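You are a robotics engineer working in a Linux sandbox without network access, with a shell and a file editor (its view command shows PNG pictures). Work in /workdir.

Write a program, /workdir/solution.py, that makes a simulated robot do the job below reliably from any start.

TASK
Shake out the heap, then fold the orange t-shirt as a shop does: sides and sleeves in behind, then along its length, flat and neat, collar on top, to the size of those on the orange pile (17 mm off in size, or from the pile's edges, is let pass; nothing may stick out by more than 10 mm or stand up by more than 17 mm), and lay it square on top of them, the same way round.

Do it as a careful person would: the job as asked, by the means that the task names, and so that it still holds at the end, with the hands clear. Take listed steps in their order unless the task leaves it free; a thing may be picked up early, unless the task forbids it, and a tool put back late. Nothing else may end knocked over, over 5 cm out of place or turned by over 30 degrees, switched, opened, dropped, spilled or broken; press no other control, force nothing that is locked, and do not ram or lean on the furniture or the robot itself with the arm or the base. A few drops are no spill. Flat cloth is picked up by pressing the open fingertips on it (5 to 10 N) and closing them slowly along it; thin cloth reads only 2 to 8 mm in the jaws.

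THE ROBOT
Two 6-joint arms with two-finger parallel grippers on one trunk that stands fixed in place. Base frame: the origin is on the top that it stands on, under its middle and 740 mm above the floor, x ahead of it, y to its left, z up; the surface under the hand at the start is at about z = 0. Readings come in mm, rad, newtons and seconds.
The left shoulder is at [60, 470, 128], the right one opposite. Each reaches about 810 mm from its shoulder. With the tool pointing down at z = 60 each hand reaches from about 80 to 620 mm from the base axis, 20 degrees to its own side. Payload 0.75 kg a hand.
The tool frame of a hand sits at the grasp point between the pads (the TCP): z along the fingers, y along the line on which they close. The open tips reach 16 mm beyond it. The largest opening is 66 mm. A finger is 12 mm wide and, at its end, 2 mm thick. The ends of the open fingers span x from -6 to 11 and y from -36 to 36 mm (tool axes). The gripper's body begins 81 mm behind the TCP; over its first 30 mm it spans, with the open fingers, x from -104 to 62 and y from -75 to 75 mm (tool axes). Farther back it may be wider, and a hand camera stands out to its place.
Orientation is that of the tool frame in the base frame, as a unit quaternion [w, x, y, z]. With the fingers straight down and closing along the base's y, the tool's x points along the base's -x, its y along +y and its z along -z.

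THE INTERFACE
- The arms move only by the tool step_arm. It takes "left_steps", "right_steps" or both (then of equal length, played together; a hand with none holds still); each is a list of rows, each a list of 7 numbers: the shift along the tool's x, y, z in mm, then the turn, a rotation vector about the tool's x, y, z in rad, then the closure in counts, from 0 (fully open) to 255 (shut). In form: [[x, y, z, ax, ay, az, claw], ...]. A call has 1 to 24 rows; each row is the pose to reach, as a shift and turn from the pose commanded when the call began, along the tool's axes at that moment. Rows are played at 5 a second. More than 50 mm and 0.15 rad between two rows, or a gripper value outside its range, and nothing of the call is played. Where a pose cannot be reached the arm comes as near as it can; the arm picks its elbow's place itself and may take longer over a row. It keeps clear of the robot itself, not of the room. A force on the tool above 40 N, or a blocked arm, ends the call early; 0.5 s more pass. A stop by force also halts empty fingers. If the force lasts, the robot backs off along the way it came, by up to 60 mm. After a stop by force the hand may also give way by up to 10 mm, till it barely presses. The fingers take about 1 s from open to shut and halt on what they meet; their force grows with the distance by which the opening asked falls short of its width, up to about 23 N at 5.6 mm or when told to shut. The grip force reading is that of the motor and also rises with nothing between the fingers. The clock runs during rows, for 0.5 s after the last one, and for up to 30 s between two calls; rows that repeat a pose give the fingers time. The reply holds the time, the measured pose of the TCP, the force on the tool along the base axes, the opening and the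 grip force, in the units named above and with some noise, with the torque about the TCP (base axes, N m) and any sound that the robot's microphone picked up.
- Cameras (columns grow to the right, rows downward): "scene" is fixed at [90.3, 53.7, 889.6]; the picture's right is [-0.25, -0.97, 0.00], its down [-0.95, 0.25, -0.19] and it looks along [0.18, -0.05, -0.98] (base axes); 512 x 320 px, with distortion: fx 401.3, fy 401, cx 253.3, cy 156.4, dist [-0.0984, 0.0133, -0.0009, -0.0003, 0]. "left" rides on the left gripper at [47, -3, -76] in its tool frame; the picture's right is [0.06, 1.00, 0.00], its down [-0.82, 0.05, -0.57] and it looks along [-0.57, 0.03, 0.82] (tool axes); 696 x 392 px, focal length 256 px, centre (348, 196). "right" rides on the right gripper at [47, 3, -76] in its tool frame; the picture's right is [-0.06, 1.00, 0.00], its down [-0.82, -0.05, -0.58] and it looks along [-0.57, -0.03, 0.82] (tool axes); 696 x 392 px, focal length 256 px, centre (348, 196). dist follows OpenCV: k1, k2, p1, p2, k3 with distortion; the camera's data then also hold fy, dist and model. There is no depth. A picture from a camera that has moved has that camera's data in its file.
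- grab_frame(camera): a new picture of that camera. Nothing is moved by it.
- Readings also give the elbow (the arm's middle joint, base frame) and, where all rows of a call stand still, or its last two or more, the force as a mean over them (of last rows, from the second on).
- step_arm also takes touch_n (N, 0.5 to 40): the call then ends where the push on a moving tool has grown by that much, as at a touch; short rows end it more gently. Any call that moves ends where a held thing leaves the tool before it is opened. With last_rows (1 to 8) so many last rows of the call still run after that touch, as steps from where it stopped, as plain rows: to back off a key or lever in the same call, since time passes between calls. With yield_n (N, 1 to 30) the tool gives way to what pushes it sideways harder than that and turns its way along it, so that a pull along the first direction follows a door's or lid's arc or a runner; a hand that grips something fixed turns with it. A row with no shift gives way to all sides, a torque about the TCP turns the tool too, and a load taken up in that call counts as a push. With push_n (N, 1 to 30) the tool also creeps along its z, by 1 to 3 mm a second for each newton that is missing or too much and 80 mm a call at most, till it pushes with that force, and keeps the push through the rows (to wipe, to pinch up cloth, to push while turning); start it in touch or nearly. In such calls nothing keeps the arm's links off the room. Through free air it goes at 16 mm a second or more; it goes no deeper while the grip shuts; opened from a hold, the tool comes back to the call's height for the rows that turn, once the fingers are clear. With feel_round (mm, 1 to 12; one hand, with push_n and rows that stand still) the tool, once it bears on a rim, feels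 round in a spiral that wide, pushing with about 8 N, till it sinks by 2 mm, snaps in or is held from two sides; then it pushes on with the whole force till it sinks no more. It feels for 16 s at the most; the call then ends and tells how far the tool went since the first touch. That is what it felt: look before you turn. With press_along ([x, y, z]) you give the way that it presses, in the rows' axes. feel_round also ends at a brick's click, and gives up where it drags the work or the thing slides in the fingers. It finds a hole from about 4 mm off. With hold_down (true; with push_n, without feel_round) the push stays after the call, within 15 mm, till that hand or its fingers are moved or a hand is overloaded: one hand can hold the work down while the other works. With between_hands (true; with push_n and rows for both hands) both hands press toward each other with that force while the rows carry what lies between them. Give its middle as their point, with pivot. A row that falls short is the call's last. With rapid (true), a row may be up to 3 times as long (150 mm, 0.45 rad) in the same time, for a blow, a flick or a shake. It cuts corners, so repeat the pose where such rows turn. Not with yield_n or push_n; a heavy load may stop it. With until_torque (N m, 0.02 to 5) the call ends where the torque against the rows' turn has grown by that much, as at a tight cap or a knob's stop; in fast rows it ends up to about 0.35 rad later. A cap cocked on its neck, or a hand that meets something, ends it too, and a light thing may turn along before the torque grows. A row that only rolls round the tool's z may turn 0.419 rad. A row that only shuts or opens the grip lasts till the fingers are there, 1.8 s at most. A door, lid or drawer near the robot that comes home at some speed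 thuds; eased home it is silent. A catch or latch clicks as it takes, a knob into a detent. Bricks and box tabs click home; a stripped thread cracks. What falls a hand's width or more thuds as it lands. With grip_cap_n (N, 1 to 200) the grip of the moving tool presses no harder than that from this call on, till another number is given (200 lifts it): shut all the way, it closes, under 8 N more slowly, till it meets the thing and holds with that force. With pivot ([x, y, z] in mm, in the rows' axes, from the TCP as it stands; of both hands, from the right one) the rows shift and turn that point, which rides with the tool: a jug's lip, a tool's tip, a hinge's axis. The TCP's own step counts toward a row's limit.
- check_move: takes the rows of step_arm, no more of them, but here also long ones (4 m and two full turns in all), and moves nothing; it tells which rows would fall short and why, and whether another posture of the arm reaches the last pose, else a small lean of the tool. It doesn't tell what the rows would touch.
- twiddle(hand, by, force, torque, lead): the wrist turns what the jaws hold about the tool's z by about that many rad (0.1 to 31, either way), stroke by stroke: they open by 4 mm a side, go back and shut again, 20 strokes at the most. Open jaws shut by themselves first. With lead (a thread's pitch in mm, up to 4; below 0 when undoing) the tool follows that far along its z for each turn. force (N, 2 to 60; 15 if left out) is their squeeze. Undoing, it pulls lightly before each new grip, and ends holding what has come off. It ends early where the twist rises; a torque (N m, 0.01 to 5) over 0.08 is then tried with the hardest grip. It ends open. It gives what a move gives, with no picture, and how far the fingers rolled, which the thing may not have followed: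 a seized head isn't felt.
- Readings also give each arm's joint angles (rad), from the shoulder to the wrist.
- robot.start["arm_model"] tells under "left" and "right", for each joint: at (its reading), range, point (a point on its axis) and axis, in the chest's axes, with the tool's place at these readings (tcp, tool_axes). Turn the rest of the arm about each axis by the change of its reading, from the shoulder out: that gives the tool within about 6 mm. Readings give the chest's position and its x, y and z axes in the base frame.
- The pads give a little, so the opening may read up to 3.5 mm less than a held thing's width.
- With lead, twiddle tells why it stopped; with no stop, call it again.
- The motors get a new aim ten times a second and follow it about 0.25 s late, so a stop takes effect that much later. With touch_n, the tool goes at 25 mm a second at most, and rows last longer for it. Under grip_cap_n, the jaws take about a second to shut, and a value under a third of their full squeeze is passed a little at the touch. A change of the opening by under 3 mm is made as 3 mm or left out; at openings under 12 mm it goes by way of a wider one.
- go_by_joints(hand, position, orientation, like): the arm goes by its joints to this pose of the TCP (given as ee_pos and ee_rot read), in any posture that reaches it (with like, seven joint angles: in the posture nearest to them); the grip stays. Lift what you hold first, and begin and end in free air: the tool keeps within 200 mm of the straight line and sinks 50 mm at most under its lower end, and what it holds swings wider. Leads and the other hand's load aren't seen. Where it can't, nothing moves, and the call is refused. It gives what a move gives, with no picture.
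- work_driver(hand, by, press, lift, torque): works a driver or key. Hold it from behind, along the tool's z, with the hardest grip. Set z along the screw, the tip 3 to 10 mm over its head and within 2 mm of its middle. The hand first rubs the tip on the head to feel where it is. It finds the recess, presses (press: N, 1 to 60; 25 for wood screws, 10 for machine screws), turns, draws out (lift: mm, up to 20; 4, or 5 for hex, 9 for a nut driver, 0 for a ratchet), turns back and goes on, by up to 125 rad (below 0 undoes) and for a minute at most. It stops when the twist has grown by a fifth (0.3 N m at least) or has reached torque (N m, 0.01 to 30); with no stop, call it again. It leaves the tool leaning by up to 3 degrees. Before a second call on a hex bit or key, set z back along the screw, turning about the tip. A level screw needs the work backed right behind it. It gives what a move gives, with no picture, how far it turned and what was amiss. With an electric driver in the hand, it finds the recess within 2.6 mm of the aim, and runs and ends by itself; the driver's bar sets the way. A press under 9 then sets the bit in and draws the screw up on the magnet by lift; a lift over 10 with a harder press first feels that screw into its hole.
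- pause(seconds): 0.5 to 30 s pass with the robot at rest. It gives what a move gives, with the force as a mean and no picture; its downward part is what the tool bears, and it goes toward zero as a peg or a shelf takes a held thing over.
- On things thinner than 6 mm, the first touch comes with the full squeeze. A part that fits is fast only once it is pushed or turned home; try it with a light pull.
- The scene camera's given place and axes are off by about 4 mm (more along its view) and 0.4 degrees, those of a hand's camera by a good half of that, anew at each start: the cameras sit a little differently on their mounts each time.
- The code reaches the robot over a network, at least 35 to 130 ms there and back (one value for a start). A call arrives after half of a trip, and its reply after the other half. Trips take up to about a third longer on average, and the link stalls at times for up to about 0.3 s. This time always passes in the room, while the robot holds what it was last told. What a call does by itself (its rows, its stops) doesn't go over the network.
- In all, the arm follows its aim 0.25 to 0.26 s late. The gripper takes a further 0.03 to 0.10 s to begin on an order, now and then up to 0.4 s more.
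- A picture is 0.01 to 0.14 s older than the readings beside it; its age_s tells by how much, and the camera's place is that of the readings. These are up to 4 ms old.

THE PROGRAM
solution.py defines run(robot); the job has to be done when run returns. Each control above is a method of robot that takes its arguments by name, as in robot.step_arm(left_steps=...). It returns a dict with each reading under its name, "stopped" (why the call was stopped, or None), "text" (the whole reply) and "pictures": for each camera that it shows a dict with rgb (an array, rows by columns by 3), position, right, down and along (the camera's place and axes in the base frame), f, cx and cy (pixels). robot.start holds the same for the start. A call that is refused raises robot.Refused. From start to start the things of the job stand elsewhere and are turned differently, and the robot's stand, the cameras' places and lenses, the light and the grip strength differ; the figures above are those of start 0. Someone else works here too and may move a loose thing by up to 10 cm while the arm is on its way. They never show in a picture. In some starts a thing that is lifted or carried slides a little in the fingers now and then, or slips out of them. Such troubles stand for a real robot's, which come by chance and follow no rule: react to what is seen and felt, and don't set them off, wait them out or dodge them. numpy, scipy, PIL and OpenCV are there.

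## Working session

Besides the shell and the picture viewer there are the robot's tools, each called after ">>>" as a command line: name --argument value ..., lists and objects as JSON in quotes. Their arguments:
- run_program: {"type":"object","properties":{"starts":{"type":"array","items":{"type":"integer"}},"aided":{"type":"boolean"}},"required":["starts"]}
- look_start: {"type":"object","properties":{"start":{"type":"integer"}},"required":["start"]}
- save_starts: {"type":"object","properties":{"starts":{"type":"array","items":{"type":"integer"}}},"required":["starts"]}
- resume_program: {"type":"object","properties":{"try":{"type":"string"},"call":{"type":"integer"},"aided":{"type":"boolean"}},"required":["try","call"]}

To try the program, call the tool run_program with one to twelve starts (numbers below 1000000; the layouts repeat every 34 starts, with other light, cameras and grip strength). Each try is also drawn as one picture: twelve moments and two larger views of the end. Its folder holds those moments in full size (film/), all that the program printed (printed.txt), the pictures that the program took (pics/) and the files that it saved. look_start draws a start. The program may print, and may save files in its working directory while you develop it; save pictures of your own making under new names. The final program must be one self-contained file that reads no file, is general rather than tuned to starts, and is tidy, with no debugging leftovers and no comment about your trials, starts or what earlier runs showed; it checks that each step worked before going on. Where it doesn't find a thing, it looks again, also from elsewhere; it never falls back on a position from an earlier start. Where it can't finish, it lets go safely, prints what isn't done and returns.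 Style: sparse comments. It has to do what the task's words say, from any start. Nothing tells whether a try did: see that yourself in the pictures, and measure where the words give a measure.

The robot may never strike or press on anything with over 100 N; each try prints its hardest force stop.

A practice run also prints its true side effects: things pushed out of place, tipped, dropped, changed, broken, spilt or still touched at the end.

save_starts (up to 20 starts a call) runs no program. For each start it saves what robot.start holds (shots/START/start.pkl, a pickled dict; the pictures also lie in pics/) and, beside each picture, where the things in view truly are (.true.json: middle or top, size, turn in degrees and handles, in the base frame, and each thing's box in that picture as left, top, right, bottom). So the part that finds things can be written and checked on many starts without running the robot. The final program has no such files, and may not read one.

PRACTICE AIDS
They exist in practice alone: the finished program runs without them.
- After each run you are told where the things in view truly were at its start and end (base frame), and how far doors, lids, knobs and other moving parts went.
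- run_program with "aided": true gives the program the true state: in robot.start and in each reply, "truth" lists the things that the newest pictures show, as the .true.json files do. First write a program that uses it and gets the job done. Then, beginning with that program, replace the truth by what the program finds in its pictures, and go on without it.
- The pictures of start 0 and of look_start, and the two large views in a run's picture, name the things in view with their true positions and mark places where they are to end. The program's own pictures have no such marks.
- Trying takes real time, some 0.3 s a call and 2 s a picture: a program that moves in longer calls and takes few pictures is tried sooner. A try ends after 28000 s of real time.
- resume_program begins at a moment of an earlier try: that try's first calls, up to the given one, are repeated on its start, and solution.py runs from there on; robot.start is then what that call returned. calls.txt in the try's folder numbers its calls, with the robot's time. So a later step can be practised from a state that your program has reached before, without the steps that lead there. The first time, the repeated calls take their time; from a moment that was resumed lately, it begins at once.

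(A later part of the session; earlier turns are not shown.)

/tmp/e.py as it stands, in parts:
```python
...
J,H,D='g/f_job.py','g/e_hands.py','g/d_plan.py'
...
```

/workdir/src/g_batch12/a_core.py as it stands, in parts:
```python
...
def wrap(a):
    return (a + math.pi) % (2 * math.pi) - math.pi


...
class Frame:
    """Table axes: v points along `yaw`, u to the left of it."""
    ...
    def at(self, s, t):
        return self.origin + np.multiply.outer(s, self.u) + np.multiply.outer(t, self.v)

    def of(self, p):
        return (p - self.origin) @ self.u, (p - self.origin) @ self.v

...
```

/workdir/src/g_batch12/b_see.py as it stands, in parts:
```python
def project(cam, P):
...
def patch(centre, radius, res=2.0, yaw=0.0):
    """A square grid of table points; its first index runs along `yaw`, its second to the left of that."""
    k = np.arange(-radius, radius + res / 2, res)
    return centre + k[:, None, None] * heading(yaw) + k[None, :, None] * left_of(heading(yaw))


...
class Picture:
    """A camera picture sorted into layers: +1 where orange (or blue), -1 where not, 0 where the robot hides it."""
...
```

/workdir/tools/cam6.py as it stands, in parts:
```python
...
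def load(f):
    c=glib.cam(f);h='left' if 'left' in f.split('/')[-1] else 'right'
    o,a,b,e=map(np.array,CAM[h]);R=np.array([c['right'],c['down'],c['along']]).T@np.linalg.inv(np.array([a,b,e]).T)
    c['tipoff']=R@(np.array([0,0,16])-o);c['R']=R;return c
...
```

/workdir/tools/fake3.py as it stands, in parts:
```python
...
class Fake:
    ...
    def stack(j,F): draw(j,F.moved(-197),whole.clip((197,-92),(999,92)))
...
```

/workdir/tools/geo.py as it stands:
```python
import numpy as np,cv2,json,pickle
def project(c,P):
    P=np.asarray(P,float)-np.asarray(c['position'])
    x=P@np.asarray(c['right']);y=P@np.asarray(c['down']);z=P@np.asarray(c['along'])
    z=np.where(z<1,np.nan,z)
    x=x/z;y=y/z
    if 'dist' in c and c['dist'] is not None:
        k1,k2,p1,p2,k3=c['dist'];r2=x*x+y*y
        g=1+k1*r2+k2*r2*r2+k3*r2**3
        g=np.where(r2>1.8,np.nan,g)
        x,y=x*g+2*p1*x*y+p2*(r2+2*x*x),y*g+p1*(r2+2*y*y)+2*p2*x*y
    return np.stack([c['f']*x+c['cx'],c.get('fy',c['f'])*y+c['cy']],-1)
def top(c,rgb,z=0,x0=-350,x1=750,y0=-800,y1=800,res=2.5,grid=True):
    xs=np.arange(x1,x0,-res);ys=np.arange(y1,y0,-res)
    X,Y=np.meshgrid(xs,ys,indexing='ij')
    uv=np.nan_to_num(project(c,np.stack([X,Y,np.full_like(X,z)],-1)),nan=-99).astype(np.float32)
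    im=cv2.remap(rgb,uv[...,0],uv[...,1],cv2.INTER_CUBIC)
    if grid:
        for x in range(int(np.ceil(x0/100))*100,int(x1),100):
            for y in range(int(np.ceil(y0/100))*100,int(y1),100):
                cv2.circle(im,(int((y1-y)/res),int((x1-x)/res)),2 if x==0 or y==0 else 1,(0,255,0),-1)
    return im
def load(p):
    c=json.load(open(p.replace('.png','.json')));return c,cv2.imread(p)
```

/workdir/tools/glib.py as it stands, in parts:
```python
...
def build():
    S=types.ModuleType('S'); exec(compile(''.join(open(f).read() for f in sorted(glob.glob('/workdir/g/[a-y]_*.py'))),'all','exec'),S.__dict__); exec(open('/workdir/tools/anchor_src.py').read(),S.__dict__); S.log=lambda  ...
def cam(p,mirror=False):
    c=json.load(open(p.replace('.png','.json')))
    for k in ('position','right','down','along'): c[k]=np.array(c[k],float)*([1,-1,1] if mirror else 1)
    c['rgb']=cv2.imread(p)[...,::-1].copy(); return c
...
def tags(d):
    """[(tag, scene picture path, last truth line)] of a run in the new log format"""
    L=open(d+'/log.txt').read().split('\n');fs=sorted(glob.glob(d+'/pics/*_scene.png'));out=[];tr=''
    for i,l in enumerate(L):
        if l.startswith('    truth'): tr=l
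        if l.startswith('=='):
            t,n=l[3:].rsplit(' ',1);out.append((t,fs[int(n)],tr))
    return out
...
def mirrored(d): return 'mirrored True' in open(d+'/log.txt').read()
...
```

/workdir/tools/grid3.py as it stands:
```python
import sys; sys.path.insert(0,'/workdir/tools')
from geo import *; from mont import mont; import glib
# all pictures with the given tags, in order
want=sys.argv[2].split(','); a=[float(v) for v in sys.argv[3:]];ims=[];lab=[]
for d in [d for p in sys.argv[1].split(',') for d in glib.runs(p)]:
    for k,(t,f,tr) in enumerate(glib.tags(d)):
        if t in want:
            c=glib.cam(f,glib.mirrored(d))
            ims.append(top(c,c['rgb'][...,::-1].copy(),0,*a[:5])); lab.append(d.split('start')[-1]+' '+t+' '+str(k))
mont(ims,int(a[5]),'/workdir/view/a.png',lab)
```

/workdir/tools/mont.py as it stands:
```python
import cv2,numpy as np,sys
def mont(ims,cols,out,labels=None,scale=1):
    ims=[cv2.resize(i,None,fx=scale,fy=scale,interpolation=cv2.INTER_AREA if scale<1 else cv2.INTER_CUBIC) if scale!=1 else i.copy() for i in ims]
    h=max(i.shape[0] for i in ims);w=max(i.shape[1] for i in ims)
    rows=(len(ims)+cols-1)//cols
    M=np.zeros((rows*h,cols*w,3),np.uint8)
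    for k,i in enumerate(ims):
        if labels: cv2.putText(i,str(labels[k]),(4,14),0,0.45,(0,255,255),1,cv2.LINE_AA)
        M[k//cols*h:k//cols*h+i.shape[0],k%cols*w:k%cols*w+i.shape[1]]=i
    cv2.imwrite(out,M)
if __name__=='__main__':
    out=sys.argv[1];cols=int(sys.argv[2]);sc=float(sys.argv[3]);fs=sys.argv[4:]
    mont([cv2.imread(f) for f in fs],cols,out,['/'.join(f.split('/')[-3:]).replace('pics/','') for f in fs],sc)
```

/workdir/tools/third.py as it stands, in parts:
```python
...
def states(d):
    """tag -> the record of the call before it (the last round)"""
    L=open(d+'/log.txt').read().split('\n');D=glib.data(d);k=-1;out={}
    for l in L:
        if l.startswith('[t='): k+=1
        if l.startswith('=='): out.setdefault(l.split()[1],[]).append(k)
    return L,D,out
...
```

```bash
cd /workdir && sed -n 108,124p runs/038_start729/log.txt | grep -v truth | cut -c1-200; echo; grep -v truth runs/038_start721/log.txt | grep -B4 "stopped in row" | cut -c1-200 | head -14; echo; grep -v truth runs/038_start716/log.txt | grep -B16 -A2 "TROUBLE" | cut -c1-200; echo;  grep -v truth runs/038_start736/log.txt | grep -B22 "TROUBLE" | cut -c1-200; python3 tools/grid3.py '038_start721,038_start736,038_start729' 'flat,flap,strip,stack' -50 620 -560 250 2.6 7
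```

```text
GRIP right op 4.1 in 18 side -1
GRIP left op 3.5 in 17 side 0
[t=101.8 r=736] 9r  | l [353,-16,385] e[1,-7,-19] op 3.5 F[1,-1,-4] | r [416,-386,385] e[-2,0,8] op 4.1 F[-7,0,-8]
[t=103.5 r=752] 5r ['rapid'] | l [353,-16,385] e[-2,-1,-1] op 3.5 F[-5,9,-9] | r [416,-386,385] e[-6,0,5] op 4.1 F[-8,0,-9]
[t=105.1 r=769] 5r  | l [535,15,385] e[-5,-3,1] op 3.5 F[-7,9,-6] | r [598,-355,385] e[-8,1,4] op 4.1 F[-11,0,-8]
[t=108.6 r=804] 14r ['rapid'] | l [178,-46,26] e[7,-1,1] op 3.5 F[-1,-1,2] | r [242,-416,26] e[2,2,9] op 4.1 F[0,1,2]
[t=109.7 r=816] 2r  | l [156,-48,8] e[7,2,1] op 3.5 F[0,5,5] | r [225,-421,0] e[-1,3,9] op 4.1 F[-5,3,15]
[t=110.7 r=829] 5r  | l [154,-13,19] e[16,-33,-7] op 33.6 F[1,3,3] | r [228,-455,11] e[-7,38,2] op 26.1 F[1,-1,7]
    ! stops so far: 1, the hardest at 47 N
    ! stopped in row 3 (right hand): the force on the tool passed its limit at 47 N (the readings are from after the stop); the commanded pose is now the measured one
[t=112.0 r=841] 3r  | l [170,-46,102] e[-1,1,-19] op 33.9 F[0,-1,-4] | r [222,-417,102] e[-3,0,-5] op 34.2 F[1,0,-5]

[t=118.3 r=839] 14r ['rapid'] | l [183,-49,26] e[0,-2,6] op 2.1 F[0,-2,2] | r [242,-411,26] e[6,2,9] op 3.6 F[1,2,3]
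[t=119.3 r=850] 2r  | l [169,-49,3] e[1,-5,9] op 2.3 F[0,-2,6] | r [220,-416,0] e[6,4,11] op 3.6 F[-5,2,22]
[t=120.4 r=862] 5r  | l [168,-13,15] e[14,-37,1] op 33.3 F[3,3,3] | r [223,-451,11] e[-2,39,3] op 32.2 F[-4,-3,16]
    ! stops so far: 1, the hardest at 56 N
    ! stopped in row 3 (right hand): the force on the tool passed its limit at 56 N (the readings are from after the stop); the commanded pose is now the measured one
--
[t=149.3 r=1030] 2r  | l [167,-35,-4] e[-2,2,13] op 3.1 F[0,6,9] | r [221,-414,2] e[4,1,9] op 2.1 F[-4,2,11]
    ! stops so far: 1, the hardest at 56 N
[t=150.4 r=1040] 5r  | l [166,0,8] e[13,-31,5] op 33.5 F[2,2,7] | r [224,-449,12] e[-4,36,1] op 30.4 F[2,-1,11]
    ! stops so far: 2, the hardest at 56 N
    ! stopped in row 3 (right hand): the force on the tool passed its limit at 48 N (the readings are from after the stop); the commanded pose is now the measured one
--
[t=177.8 r=1191] 2r  | l [169,-36,-4] e[-4,-2,13] op 2.1 F[0,6,8] | r [219,-414,-2] e[8,1,12] op 2.9 F[-3,2,18]
    ! stops so far: 2, the hardest at 56 N

[t=147.2 r=911] 17r ['push_n'] | l [284,103,13] e[-9,-7,-15] op 2.0 F[6,3,14] | r [129,69,13] e[4,-1,-8] op 7.1 F[0,2,8]
    ! stops so far: 1, the hardest at 46 N
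[t=148.0 r=919] 1r  | l [269,96,30] e[-2,3,-13] op 2.0 F[-1,1,-4] | r [133,68,30] e[-1,-7,-14] op 5.2 F[0,-3,-4]
    ! stops so far: 1, the hardest at 46 N
GRIP left op 2.0 in 19 side -3
GRIP right op 5.2 in 18 side 1
held [[403.0, 66.0], [405.0, -67.0]]
[t=151.0 r=953] 10r  | l [236,294,115] e[3,-4,-1] op 2.0 F[6,-5,0] | r [87,265,115] e[-1,-2,2] op 5.0 F[0,-7,0]
    ! stops so far: 1, the hardest at 46 N
== dragged 10
moved [264.  -8.] -0.03
[t=153.3 r=985] 7r  | l [265,148,120] e[0,3,1] op 1.3 F[-6,8,-2] | r [116,121,120] e[1,0,-13] op 5.0 F[0,11,0]
    ! stops so far: 1, the hardest at 46 N
== rolling 11
[t=154.9 r=1004] 5r  | l [288,26,120] e[1,4,4] op 1.1 F[-7,12,-3] | r [139,-2,120] e[-4,2,-4] op 5.0 F[0,8,0]
    ! stops so far: 1, the hardest at 46 N
TROUBLE the shirt slipped out of a hand
[t=155.9 r=1013] 2r  | l [288,26,123] e[2,1,2] op 56.3 F[0,0,0]
    ! stops so far: 1, the hardest at 46 N

[t=149.4 r=1066] 19r  | l [300,530,250] e[-2,-10,7] op 66.0 F[7,1,3] | r [300,-530,250] e[-3,2,1] op 65.5 F[-5,1,-4]
== flat 8
fit 0.8 [ 335. -440.] 0.35 area 103
neckline 0.0
sleeve 221
hem corner [-185.  251.] cuff [ 81. 295.]
    strain 13
[t=156.1 r=1073] 24r  | l [433,-101,27] e[-2,-6,11] op 44.2 F[2,-2,2] | r [469,-367,27] e[5,3,8] op 43.9 F[1,0,2]
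    align right [11. 10.] rim -0.5
    align left [17. -1.] rim 1.3
[t=160.6 r=1110] 17r ['push_n'] | l [444,-98,13] e[-3,-19,0] op 4.8 F[-8,8,8] | r [464,-367,13] e[4,2,-13] op 3.4 F[-1,0,10]
[t=161.3 r=1119] 1r  | l [445,-105,25] e[-6,-9,-12] op 4.8 F[-5,5,2] | r [461,-368,25] e[-2,1,-13] op 2.9 F[0,0,-4]
GRIP right op 2.9 in 12 side 0
GRIP left op 4.8 in 16 side 6
[t=165.0 r=1157] 14r  | l [239,-183,45] e[-1,-6,-11] op 4.6 F[0,17,1] | r [365,-393,33] e[3,5,0] op 2.2 F[7,2,-1]
[t=166.0 r=1166] 2r  | l [237,-177,33] e[0,-7,-20] op 4.6 F[1,-15,3] | r [360,-398,12] e[6,6,10] op 2.2 F[0,1,4]
== flap 9
[t=167.7 r=1183] 5r  | l [209,-184,44] e[-1,-7,-11] op 31.7 F[-1,17,0] | r [333,-406,24] e[5,5,0] op 32.2 F[6,1,-4]
[t=168.9 r=1190] 3r  | l [209,-184,134] e[-3,-8,-40] op 31.7 F[1,0,-4] | r [333,-406,114] e[-2,3,-4] op 32.2 F[2,1,-4]
[t=174.7 r=1196] 24r  | l [300,530,250] e[-2,-11,-2] op 65.5 F[6,1,4] | r [300,-530,250] e[1,3,3] op 65.8 F[-5,1,-5]
== strip 10
size 426 159 stray 12 14 [ 318. -423.] 0.33
TROUBLE the shirt is not folded neatly
```

View /workdir/view/a.png

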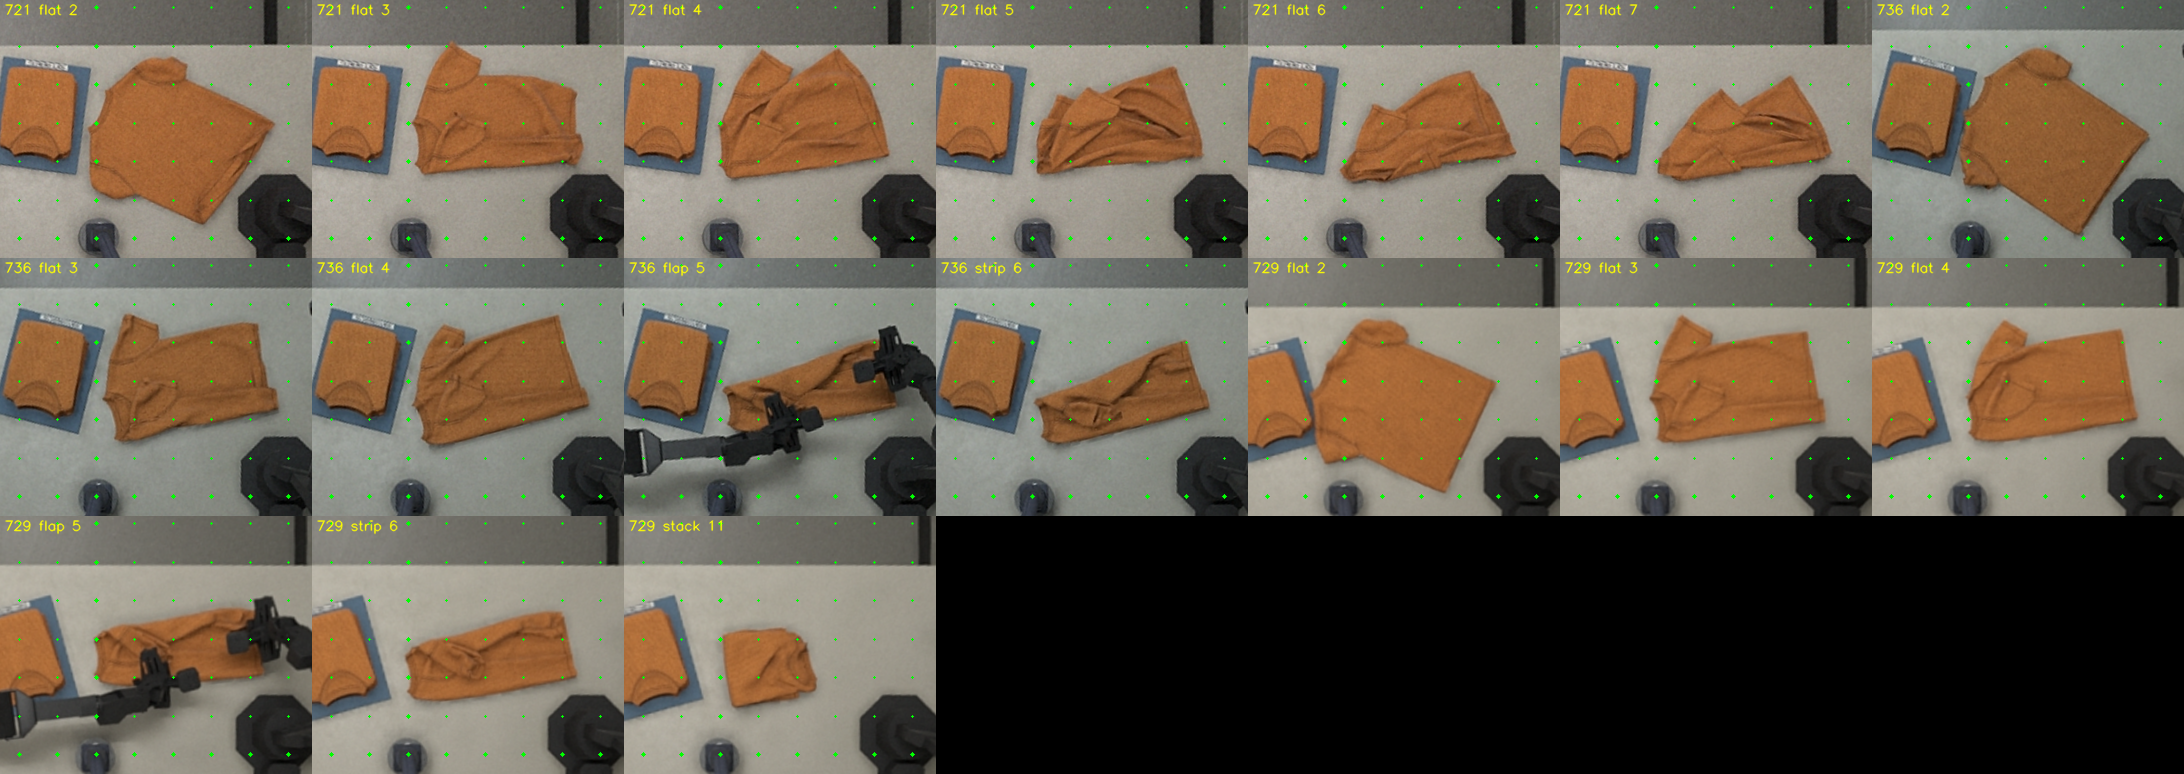

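```bash
cd /workdir && cat > /tmp/rg.py <<'E'
import sys,re,glob; sys.path.insert(0,'/workdir/tools')
import glib,numpy as np
from third import states
S=glib.build();np.set_printoptions(suppress=True,precision=2,linewidth=200)
R=[]
for d in sorted(glob.glob('/workdir/runs/03[3-8]_*')):
    try: L,D,K=states(d)
    except Exception: continue
    if 'end' not in K: continue
    k=K['end'][0];m=glib.mirrored(d);f=np.array([1,-1 if m else 1])
    A=[t for r in D[:k+1] for t in (r.get('truth') or [])]
    tops=[t for t in A if t['name'].startswith('folded') and t['centre'][2]>30]
    if not tops: continue
    fr=lambda t:S.Frame(np.array(t['centre'][:2])*f,np.radians(t['yaw']+90)*f[1])
    top0,top=fr(tops[0]),fr(tops[-1]);sh=[t for t in A if t['name']=='orange t-shirt'][-1]
    C=np.array(sorted((list(top0.of(np.array(c[:2])*f)) for c in sh['corners']),key=lambda p:(p[1]>0,-p[0])))
    N=top0.of(np.array(sh['neck'][:2])*f)
    fold=-(C[0,1]-C[1,1])/(C[0,0]-C[1,0]);side=((C[2,0]+C[3,0])-(C[0,0]+C[1,0]))/400;neck=(N[0]-(C[0,0]+C[1,0])/2)/205
    i=[j for j,l in enumerate(L) if l.startswith('over')][0];LL=L[:i]
    num=lambda l:[float(x) for x in re.findall(r'-?\d+\.?\d*',l)]
    now=num([l for l in LL if l.startswith('pile now')][-1]);ph=num([l for l in LL if l.startswith('pile hand')][-1])
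    st=num([l for l in LL if l.startswith('steer')][-1]);ls=num([l for l in LL if l.startswith('last stop')][-1])
    tw=0.045 if '038_' in d else 0
    row=[fold-tw,side-tw,neck-tw,S.wrap(ph[5]-top0.yaw),S.wrap(ph[2]-top0.yaw),(st[3]-st[4])/200,st[-1]/100,ls[0]/100,(C[0,0]+C[1,0])/200,(C[0,1]+C[1,1])/200+1.07,*(np.array(top0.of(np.array(ph[3:5])))/100)]
    R.append(row);print(d[-12:],'%2d'%(int(d.split('start')[-1])%34),'m' if m else ' ',np.array(row))
R=np.array(R);T=R[R[:,7]<0.25];print('cols fold side neck | sceneyaw handyaw seen fix d | x y pilex piley');print(T.mean(0),T.std(0));print(np.corrcoef(T.T)[:3]);print(np.corrcoef(T.T)[8:10])
E
python3 /tmp/rg.py; for d in runs/03[3-8]_*; do awk -v d=$d '/^GRIP left/{l=$4} /^GRIP right/{r=$4} /^held/ && !/sides/{printf "%s %s/%s; ", substr(d,length(d)-2), l, r}' $d/log.txt; done; echo; for d in runs/03[3-8]_*; do awk -v d=$d '/^fit/{f=$2;a=$NF} /^sleeve/{s=$2} /^size 4/{printf "%s fit %s a %s sl %s -> %s %s %s\n", substr(d,length(d)-2), f,a,s,$3,$5,$6}' $d/log.txt; done | sort -k7 -n | head -50
```

```text
033_start616  4 m [-0.02  0.    0.06  0.08  0.08  0.    0.01  0.    0.11 -0.1   0.09 -0.23]
033_start623 11 m [-0.08 -0.15 -0.15  0.01  0.02 -0.02  0.05  0.    0.13 -0.04 -0.08 -0.12]
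033_start625 13   [-0.01  0.03  0.04  0.    0.06  0.01  0.02  0.    0.02 -0.01 -0.1  -0.08]
033_start628 16 m [ 0.01  0.06  0.08  0.01 -0.01  0.    0.    0.   -0.03 -0.02  0.01 -0.05]
033_start638 26 m [ 0.01 -0.02  0.03  0.01  0.   -0.04 -0.    0.    0.   -0.1  -0.05 -0.08]
033_start640 28   [-0.   -0.17 -0.13 -0.01 -0.02 -0.11  0.04  1.    0.11  0.13  0.02  0.04]
033_start642 30   [-0.11 -0.18 -0.15 -0.02 -0.01  0.01  0.05  0.8   0.11 -0.   -0.03  0.02]
033_start645 33 m [-0.02  0.01  0.03  0.01 -0.01  0.    0.01  0.    0.05  0.06 -0.05 -0.01]
035_start649  3 m [ 0.02  0.06  0.03  0.   -0.04 -0.01  0.1   0.   -0.08 -0.07 -0.06 -0.  ]
035_start654  8 m [-0.14 -0.11 -0.17  0.    0.   -0.03  0.06  0.    0.01 -0.05 -0.09  0.  ]
035_start664 18 m [-0.13 -0.12 -0.05 -0.01  0.03 -0.04  0.08  0.    0.15  0.06 -0.03  0.01]
035_start673 27 m [ 0.04 -0.05  0.2   0.01  0.03  0.01  0.01  0.1   0.01 -0.06 -0.14  0.02]
037_start682  2 m [-0.13 -0.11 -0.21  0.    0.03 -0.03  0.01  0.    0.05 -0.    0.01 -0.11]
037_start686  6   [-0.06 -0.01  0.03 -0.   -0.02  0.07 -0.02  0.3   0.09 -0.06 -0.04 -0.07]
037_start689  9 m [-0.05 -0.03  0.01 -0.01 -0.01  0.05 -0.04  0.    0.18 -0.09  0.   -0.08]
037_start700 20   [-0.05 -0.06 -0.06 -0.01 -0.03 -0.03  0.02  0.1   0.04 -0.03  0.13 -0.07]
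037_start704 24 m [ 0.41  0.39  0.41  0.    0.    0.26  0.03  1.4  -0.02  0.16  0.04 -0.06]
037_start705 25 m [ 0.2   0.21  0.23  0.    0.04  0.15  0.03  0.6  -0.03  0.15 -0.16  0.05]
037_start708 28   [ 0.08  0.07  0.18 -0.   -0.02  0.04 -0.02  1.1  -0.09 -0.08  0.07 -0.08]
037_start709 29 m [-0.1  -0.04 -0.04 -0.   -0.01  0.01  0.    0.    0.05  0.03  0.   -0.06]
038_start717  3 m [ 0.14  0.06  0.1   0.   -0.04  0.03 -0.02  0.   -0.02  0.    0.04 -0.  ]
038_start726 12   [ 0.02  0.03  0.01  0.01  0.03  0.01  0.01  0.   -0.05 -0.05 -0.02 -0.03]
038_start729 15   [ 0.07 -0.05 -0.04 -0.01  0.01 -0.01 -0.    0.    0.05 -0.01 -0.04  0.03]
038_start732 18 m [-0.05 -0.01 -0.05  0.    0.04  0.01  0.03  0.   -0.02  0.02 -0.04  0.01]
038_start735 21   [ 0.16  0.19  0.27  0.01  0.07 -0.07  0.02  1.   -0.24  0.09  0.07 -0.07]
038_start739 25 m [ 0.04 -0.01  0.04 -0.    0.03  0.02  0.02  0.6   0.02  0.11 -0.02 -0.03]
038_start745 31 m [ 0.05  0.07  0.05  0.01  0.01  0.04 -0.01  0.   -0.07 -0.06 -0.08 -0.11]
038_start746 32   [-0.04 -0.   -0.01  0.   -0.   -0.03  0.08  0.    0.02  0.01 -0.04 -0.15]
cols fold side neck | sceneyaw handyaw seen fix d | x y pilex piley
[-0.02 -0.02 -0.01  0.01  0.01 -0.    0.02  0.01  0.03 -0.03 -0.03 -0.05] [0.07 0.06 0.09 0.02 0.03 0.02 0.03 0.03 0.07 0.05 0.06 0.06]
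[[ 1.    0.71  0.75  0.07 -0.22  0.46 -0.38  0.09 -0.51 -0.22 -0.06  0.19]
 [ 0.71  1.    0.68  0.21 -0.16  0.53 -0.26 -0.18 -0.66 -0.13  0.07 -0.03]
 [ 0.75  0.68  1.    0.24 -0.03  0.5  -0.32  0.28 -0.3  -0.2  -0.11  0.1 ]]
[[-0.51 -0.66 -0.3   0.06  0.24 -0.09 -0.08 -0.01  1.    0.1   0.22 -0.25]
 [-0.22 -0.13 -0.2  -0.42 -0.06 -0.13  0.19 -0.13  0.1   1.   -0.01  0.38]]
616 1.2/2.2; 623 2.3/3.5; 625 3.0/6.2; 628 3.4/6.1; 637 2.0/3.6; 638 3.6/4.0; 640 4.4/5.5; 642 4.1/2.9; 645 3.1/3.4; 649 2.7/3.7; 654 2.6/3.3; 664 3.5/2.6; 671 3.7/3.5; 673 2.9/3.6; 682 2.6/3.2; 686 6.2/5.7; 689 1.5/4.2; 700 1.7/4.4; 704 3.2/3.6; 705 4.9/4.1; 708 3.8/6.7; 709 4.3/4.3; 716 2.0/5.2; 717 4.8/4.1; 726 3.6/3.9; 729 4.1/4.9; 732 2.3/2.3; 735 7.3/5.7; 739 2.3/4.6; 745 3.0/5.0; 746 5.1/2.7; 
616 fit 0.8 a 107 sl  -> 180 5 2
623 fit 0.89 a 103 sl  -> 181 5 3
625 fit 0.92 a 108 sl  -> 181 2 2
628 fit 0.91 a 113 sl  -> 177 2 11
637 fit 0.85 a 107 sl  -> 180 3 1
638 fit 0.85 a 100 sl  -> 168 1 9
639 fit 0.77 a 106 sl  -> 170 9 7
640 fit 0.8 a 102 sl  -> 176 13 5
642 fit 0.85 a 106 sl  -> 169 3 2
645 fit 0.88 a 112 sl  -> 178 1 2
649 fit 0.87 a 106 sl  -> 180 3 17
654 fit 0.8 a 107 sl  -> 183 2 2
661 fit 0.74 a 101 sl  -> 135 14 14
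664 fit 0.89 a 105 sl  -> 172 2 1
671 fit 0.83 a 111 sl  -> 178 2 2
673 fit 0.93 a 107 sl  -> 174 12 11
736 fit 0.8 a 103 sl 221 -> 159 12 14
708 fit 0.91 a 114 sl 228 -> 176 3 3
709 fit 0.83 a 108 sl 229 -> 182 5 2
729 fit 0.84 a 101 sl 229 -> 172 5 5
705 fit 0.85 a 106 sl 233 -> 163 9 9
686 fit 0.94 a 112 sl 235 -> 178 3 2
700 fit 0.89 a 113 sl 236 -> 181 5 4
726 fit 0.9 a 110 sl 237 -> 178 2 2
746 fit 0.92 a 111 sl 237 -> 181 1 2
717 fit 0.84 a 114 sl 238 -> 182 2 2
739 fit 0.92 a 103 sl 238 -> 177 2 3
745 fit 0.94 a 111 sl 238 -> 175 1 1
682 fit 0.93 a 108 sl 239 -> 179 1 1
735 fit 0.85 a 106 sl 239 -> 170 5 5
704 fit 0.89 a 106 sl 240 -> 176 3 4
716 fit 0.81 a 108 sl 240 -> 178 4 3
732 fit 0.84 a 105 sl 243 -> 180 3 1
689 fit 0.87 a 111 sl 244 -> 171 2 3
```

```bash
cd /workdir && cat > /tmp/ends.py <<'E'
import sys,re,glob,pickle; sys.path.insert(0,'/workdir/tools')
import glib,numpy as np
from third import states
S=glib.build();out=[];num=lambda p:int(p.split('/')[-1][:3])
for d in sorted(glob.glob('/workdir/runs/03[1-8]_*')):
    try: L,D,K=states(d)
    except Exception: continue
    if 'end' not in K: continue
    k=K['end'][0];m=glib.mirrored(d);f=np.array([1,-1 if m else 1]);T=glib.tags(d)
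    A=[t for r in D[:k+1] for t in (r.get('truth') or [])]
    tops=[t for t in A if t['name'].startswith('folded') and t['centre'][2]>30];sh=[t for t in A if t['name']=='orange t-shirt']
    if not tops: continue
    fr=lambda t:S.Frame(np.array(t['centre'][:2])*f,np.radians(t['yaw']+90)*f[1]);top=fr(tops[-1]);sh=sh[-1]
    sp=[x for x in T if x[0]=='end'][0][1]
    p=[p for p in sorted(glob.glob(d+'/pics/*_'+('right' if m else 'left')+'.png')) if num(p)<num(sp)][-1]
    i=[j for j,l in enumerate(L) if l.startswith('over')][0]
    nums=lambda l:[float(x) for x in re.findall(r'-?\d+\.?\d*',l)]
    ph=nums([l for l in L[:i] if l.startswith('pile hand')][-1])
    C=np.array(sorted((list(top.of(np.array(c[:2])*f)) for c in sh['corners']),key=lambda p:(p[1]>0,-p[0])))
    out.append(dict(n=d[-3:],cam=glib.cam(p,m),pile=(ph[:2],ph[2]),neck=np.array(top.of(np.array(sh['neck'][:2])*f)),top=sh['top_z'],C=C,over=nums(L[i])))
pickle.dump(out,open('/tmp/ends.pkl','wb'));print(len(out))
E
python3 /tmp/ends.py; cat > /tmp/col.py <<'E'
import sys,pickle; sys.path.insert(0,'/workdir/tools')
import glib,numpy as np,cv2,itertools
from mont import mont
S=glib.build();np.set_printoptions(suppress=True,precision=0);ims=[];lab=[]
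for e in pickle.load(open('/tmp/ends.pkl','rb')):
    P=S.Picture(e['cam']);F=S.Frame(*e['pile'])
    G=S.patch(F.origin,160,1.0,F.yaw);light=P.at(G,74,'light');cloth=P.at(G,74)>0.5
    dark=(cv2.GaussianBlur(light,(0,0),3.5)-cv2.GaussianBlur(light,(0,0),1.2))*cv2.erode(cloth.astype(np.uint8),np.ones((13,13)))
    dark=dark.clip(-0.02,0.02)
    best=(-1,)
    a=np.linspace(-1.15,1.15,40)
    for w,dp,yaw in itertools.product((54,60,66),(50,60,70),(-0.2,0,0.2)):
        pts=np.stack([dp*(1-np.cos(a)),w*np.sin(a)],-1);pts=pts@np.array([[np.cos(yaw),np.sin(yaw)],[-np.sin(yaw),np.cos(yaw)]])
        K=np.zeros((81,151),np.float32);K[np.round(pts[:,0]+20).astype(int),np.round(pts[:,1]+75).astype(int)]=1/40
        r=cv2.matchTemplate(dark[150:310,25:296].astype(np.float32),K,cv2.TM_CCORR);k=np.unravel_index(r.argmax(),r.shape)
        if r[k]>best[0]: best=(r[k],k[0]+10,k[1]-60,w,dp,yaw,pts)
    inner=cv2.erode(cloth.astype(np.uint8),np.ones((31,31)))>0;inner[185:]=False
    bp=cv2.GaussianBlur(light,(0,0),2)-cv2.GaussianBlur(light,(0,0),7)
    print(e['n'],'score %.4f'%best[0],best[1:6],'neck',e['neck'],'top',e['top'],'rough %.3f %.3f'%(bp[inner].std(),np.percentile(-bp[inner],99)),e['over'])
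    uv=S.project(P.cam,np.concatenate([G,np.full(G.shape[:-1]+(1,),74.)],-1)).astype(np.float32);im=cv2.remap(P.cam['rgb'][...,::-1].copy(),uv,None,cv2.INTER_CUBIC)
    for p in best[6][::3]: cv2.circle(im,(int(p[1]+best[2]+160),int(p[0]+best[1]+160)),1,(255,255,0),-1)
    ims.append(np.ascontiguousarray(im[::-1,::-1][10:-10,25:-25]));lab.append(f"{e['n']} {e['top']:.0f}")
mont(ims,7,'/workdir/view/a.png',lab)
E
python3 /tmp/col.py; grep -h "^\[t=" runs/035_start649/log.txt | awk 'NR%25==0{print $1,$2}' | tr '\n' ' '
```

```text
40
578 score 0.0176 (np.int64(42), np.int64(-5), 54, 60, 0) neck [  8. 102.] top 86.0 rough 0.019 0.056 [5.0, -6.0, -6.0, -6.0]
579 score 0.0198 (np.int64(11), np.int64(-4), 60, 70, 0.2) neck [12. 67.] top 85.0 rough 0.024 0.080 [2.0, 15.0, 12.0, -4.0]
581 score 0.0200 (np.int64(44), np.int64(-14), 54, 50, 0.2) neck [ 0. 94.] top 84.0 rough 0.019 0.057 [6.0, 6.0, 23.0, -8.0]
583 score 0.0192 (np.int64(28), np.int64(9), 54, 60, 0) neck [28. 84.] top 91.0 rough 0.028 0.085 [12.0, -3.0, 9.0, -1.0]
586 score 0.0199 (np.int64(61), np.int64(-25), 54, 50, -0.2) neck [-37. 114.] top 84.0 rough 0.015 0.037 [-10.0, 4.0, 26.0, -7.0]
588 score 0.0200 (np.int64(61), np.int64(-7), 54, 60, 0.2) neck [  7. 119.] top 86.0 rough 0.019 0.052 [15.0, 13.0, 10.0, -7.0]
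590 score 0.0166 (np.int64(37), np.int64(-5), 54, 70, 0.2) neck [ 35. 106.] top 93.0 rough 0.024 0.102 [-1.0, -6.0, -2.0, 2.0]
595 score 0.0195 (np.int64(53), np.int64(-30), 54, 60, 0.2) neck [-12. 103.] top 86.0 rough 0.016 0.042 [13.0, -0.0, 13.0, -8.0]
597 score 0.0199 (np.int64(46), np.int64(-19), 60, 70, 0.2) neck [ 2. 98.] top 84.0 rough 0.018 0.054 [5.0, 8.0, 11.0, -6.0]
599 score 0.0199 (np.int64(80), np.int64(-8), 54, 70, 0) neck [  7. 136.] top 87.0 rough 0.020 0.061 [4.0, 27.0, 16.0, -5.0]
602 score 0.0182 (np.int64(60), np.int64(38), 54, 50, 0.2) neck [ 47. 124.] top 85.0 rough 0.021 0.059 [35.0, 22.0, -4.0, 7.0]
609 score 0.0197 (np.int64(56), np.int64(-30), 54, 60, 0.2) neck [ -7. 120.] top 86.0 rough 0.015 0.050 [11.0, 9.0, 26.0, 4.0]
616 score 0.0200 (np.int64(45), np.int64(-7), 60, 60, 0.2) neck [  2. 105.] top 84.0 rough 0.015 0.040 [9.0, -10.0, -1.0, 4.0]
623 score 0.0184 (np.int64(36), np.int64(-32), 54, 60, 0) neck [-17. 106.] top 88.0 rough 0.025 0.096 [14.0, -7.0, 11.0, 9.0]
625 score 0.0200 (np.int64(53), np.int64(16), 60, 60, -0.2) neck [  8. 102.] top 82.0 rough 0.016 0.044 [10.0, -3.0, 10.0, 6.0]
628 score 0.0195 (np.int64(51), np.int64(-2), 54, 70, 0.2) neck [ 16. 106.] top 86.0 rough 0.014 0.036 [15.0, 2.0, -2.0, 4.0]
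638 score 0.0191 (np.int64(41), np.int64(-23), 54, 60, 0.2) neck [ 2. 94.] top 85.0 rough 0.015 0.043 [3.0, -12.0, 0.0, 8.0]
640 score 0.0176 (np.int64(10), np.int64(-26), 54, 70, 0) neck [-15.  87.] top 106.0 rough 0.044 0.165 [15.0, -12.0, 18.0, -4.0]
642 score 0.0186 (np.int64(42), np.int64(-28), 54, 50, -0.2) neck [-19. 109.] top 90.0 rough 0.017 0.050 [-2.0, -4.0, 10.0, 9.0]
645 score 0.0199 (np.int64(54), np.int64(11), 54, 50, 0) neck [  9. 108.] top 81.0 rough 0.014 0.033 [15.0, -3.0, -5.0, -3.0]
649 score 0.0195 (np.int64(38), np.int64(-10), 54, 70, 0) neck [-3. 92.] top 84.0 rough 0.016 0.040 [5.0, -10.0, 14.0, 12.0]
654 score 0.0193 (np.int64(48), np.int64(-26), 60, 60, -0.2) neck [-34.  98.] top 82.0 rough 0.012 0.029 [1.0, -1.0, 20.0, 8.0]
664 score 0.0196 (np.int64(47), np.int64(-5), 54, 60, 0) neck [  4. 110.] top 90.0 rough 0.014 0.038 [10.0, -2.0, 3.0, -4.0]
673 score 0.0198 (np.int64(33), np.int64(20), 54, 50, 0.2) neck [43. 92.] top 85.0 rough 0.025 0.104 [13.0, -15.0, 6.0, 11.0]
682 score 0.0200 (np.int64(38), np.int64(-31), 54, 50, -0.2) neck [-40.  99.] top 83.0 rough 0.017 0.048 [2.0, -4.0, 26.0, 7.0]
686 score 0.0197 (np.int64(50), np.int64(7), 54, 60, 0) neck [ 17. 100.] top 89.0 rough 0.020 0.072 [12.0, -8.0, 0.0, 6.0]
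689 score 0.0199 (np.int64(41), np.int64(13), 60, 70, 0) neck [14. 96.] top 86.0 rough 0.020 0.057 [7.0, -13.0, -10.0, 5.0]
700 score 0.0193 (np.int64(50), np.int64(-17), 54, 60, 0) neck [-11. 118.] top 86.0 rough 0.020 0.062 [1.0, -2.0, 14.0, 3.0]
704 score 0.0075 (np.int64(50), np.int64(60), 66, 50, 0.2) neck [ 70. 108.] top 81.0 rough 0.014 0.050 [45.0, 13.0, -8.0, 16.0]
705 score 0.0191 (np.int64(62), np.int64(34), 54, 50, 0.2) neck [ 36. 124.] top 86.0 rough 0.021 0.056 [32.0, 3.0, -8.0, 10.0]
708 score 0.0194 (np.int64(37), np.int64(30), 54, 50, -0.2) neck [ 33. 100.] top 84.0 rough 0.020 0.058 [10.0, -14.0, -0.0, 11.0]
709 score 0.0192 (np.int64(66), np.int64(-5), 54, 50, 0) neck [-12. 123.] top 82.0 rough 0.017 0.053 [10.0, 3.0, 10.0, 4.0]
717 score 0.0199 (np.int64(43), np.int64(26), 54, 50, 0) neck [29. 94.] top 89.0 rough 0.017 0.045 [24.0, -8.0, -5.0, 14.0]
726 score 0.0198 (np.int64(53), np.int64(-13), 54, 50, 0.2) neck [  4. 119.] top 83.0 rough 0.021 0.066 [8.0, -4.0, 10.0, 3.0]
729 score 0.0200 (np.int64(39), np.int64(-10), 54, 50, 0.2) neck [ 8. 93.] top 109.0 rough 0.033 0.101 [5.0, -12.0, 5.0, 9.0]
732 score 0.0200 (np.int64(40), np.int64(-7), 54, 50, 0) neck [-1. 96.] top 88.0 rough 0.017 0.044 [10.0, -13.0, 4.0, -2.0]
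735 score 0.0190 (np.int64(49), np.int64(11), 54, 70, 0.2) neck [ 40. 105.] top 87.0 rough 0.015 0.039 [2.0, 5.0, 14.0, 3.0]
739 score 0.0197 (np.int64(50), np.int64(-1), 54, 70, 0.2) neck [ 17. 121.] top 86.0 rough 0.020 0.054 [26.0, 4.0, 7.0, 1.0]
745 score 0.0193 (np.int64(37), np.int64(-13), 54, 60, 0.2) neck [ 12. 100.] top 87.0 rough 0.016 0.041 [14.0, -14.0, -4.0, 14.0]
746 score 0.0195 (np.int64(52), np.int64(-12), 54, 60, 0.2) neck [ 12. 103.] top 86.0 rough 0.016 0.043 [4.0, -2.0, 4.0, 4.0]
[t=71.2 r=577] [t=140.4 r=1206] [t=191.8 r=1544] [t=248.6 r=2000] [t=320.9 r=2455] [t=383.6 r=2809] 
```

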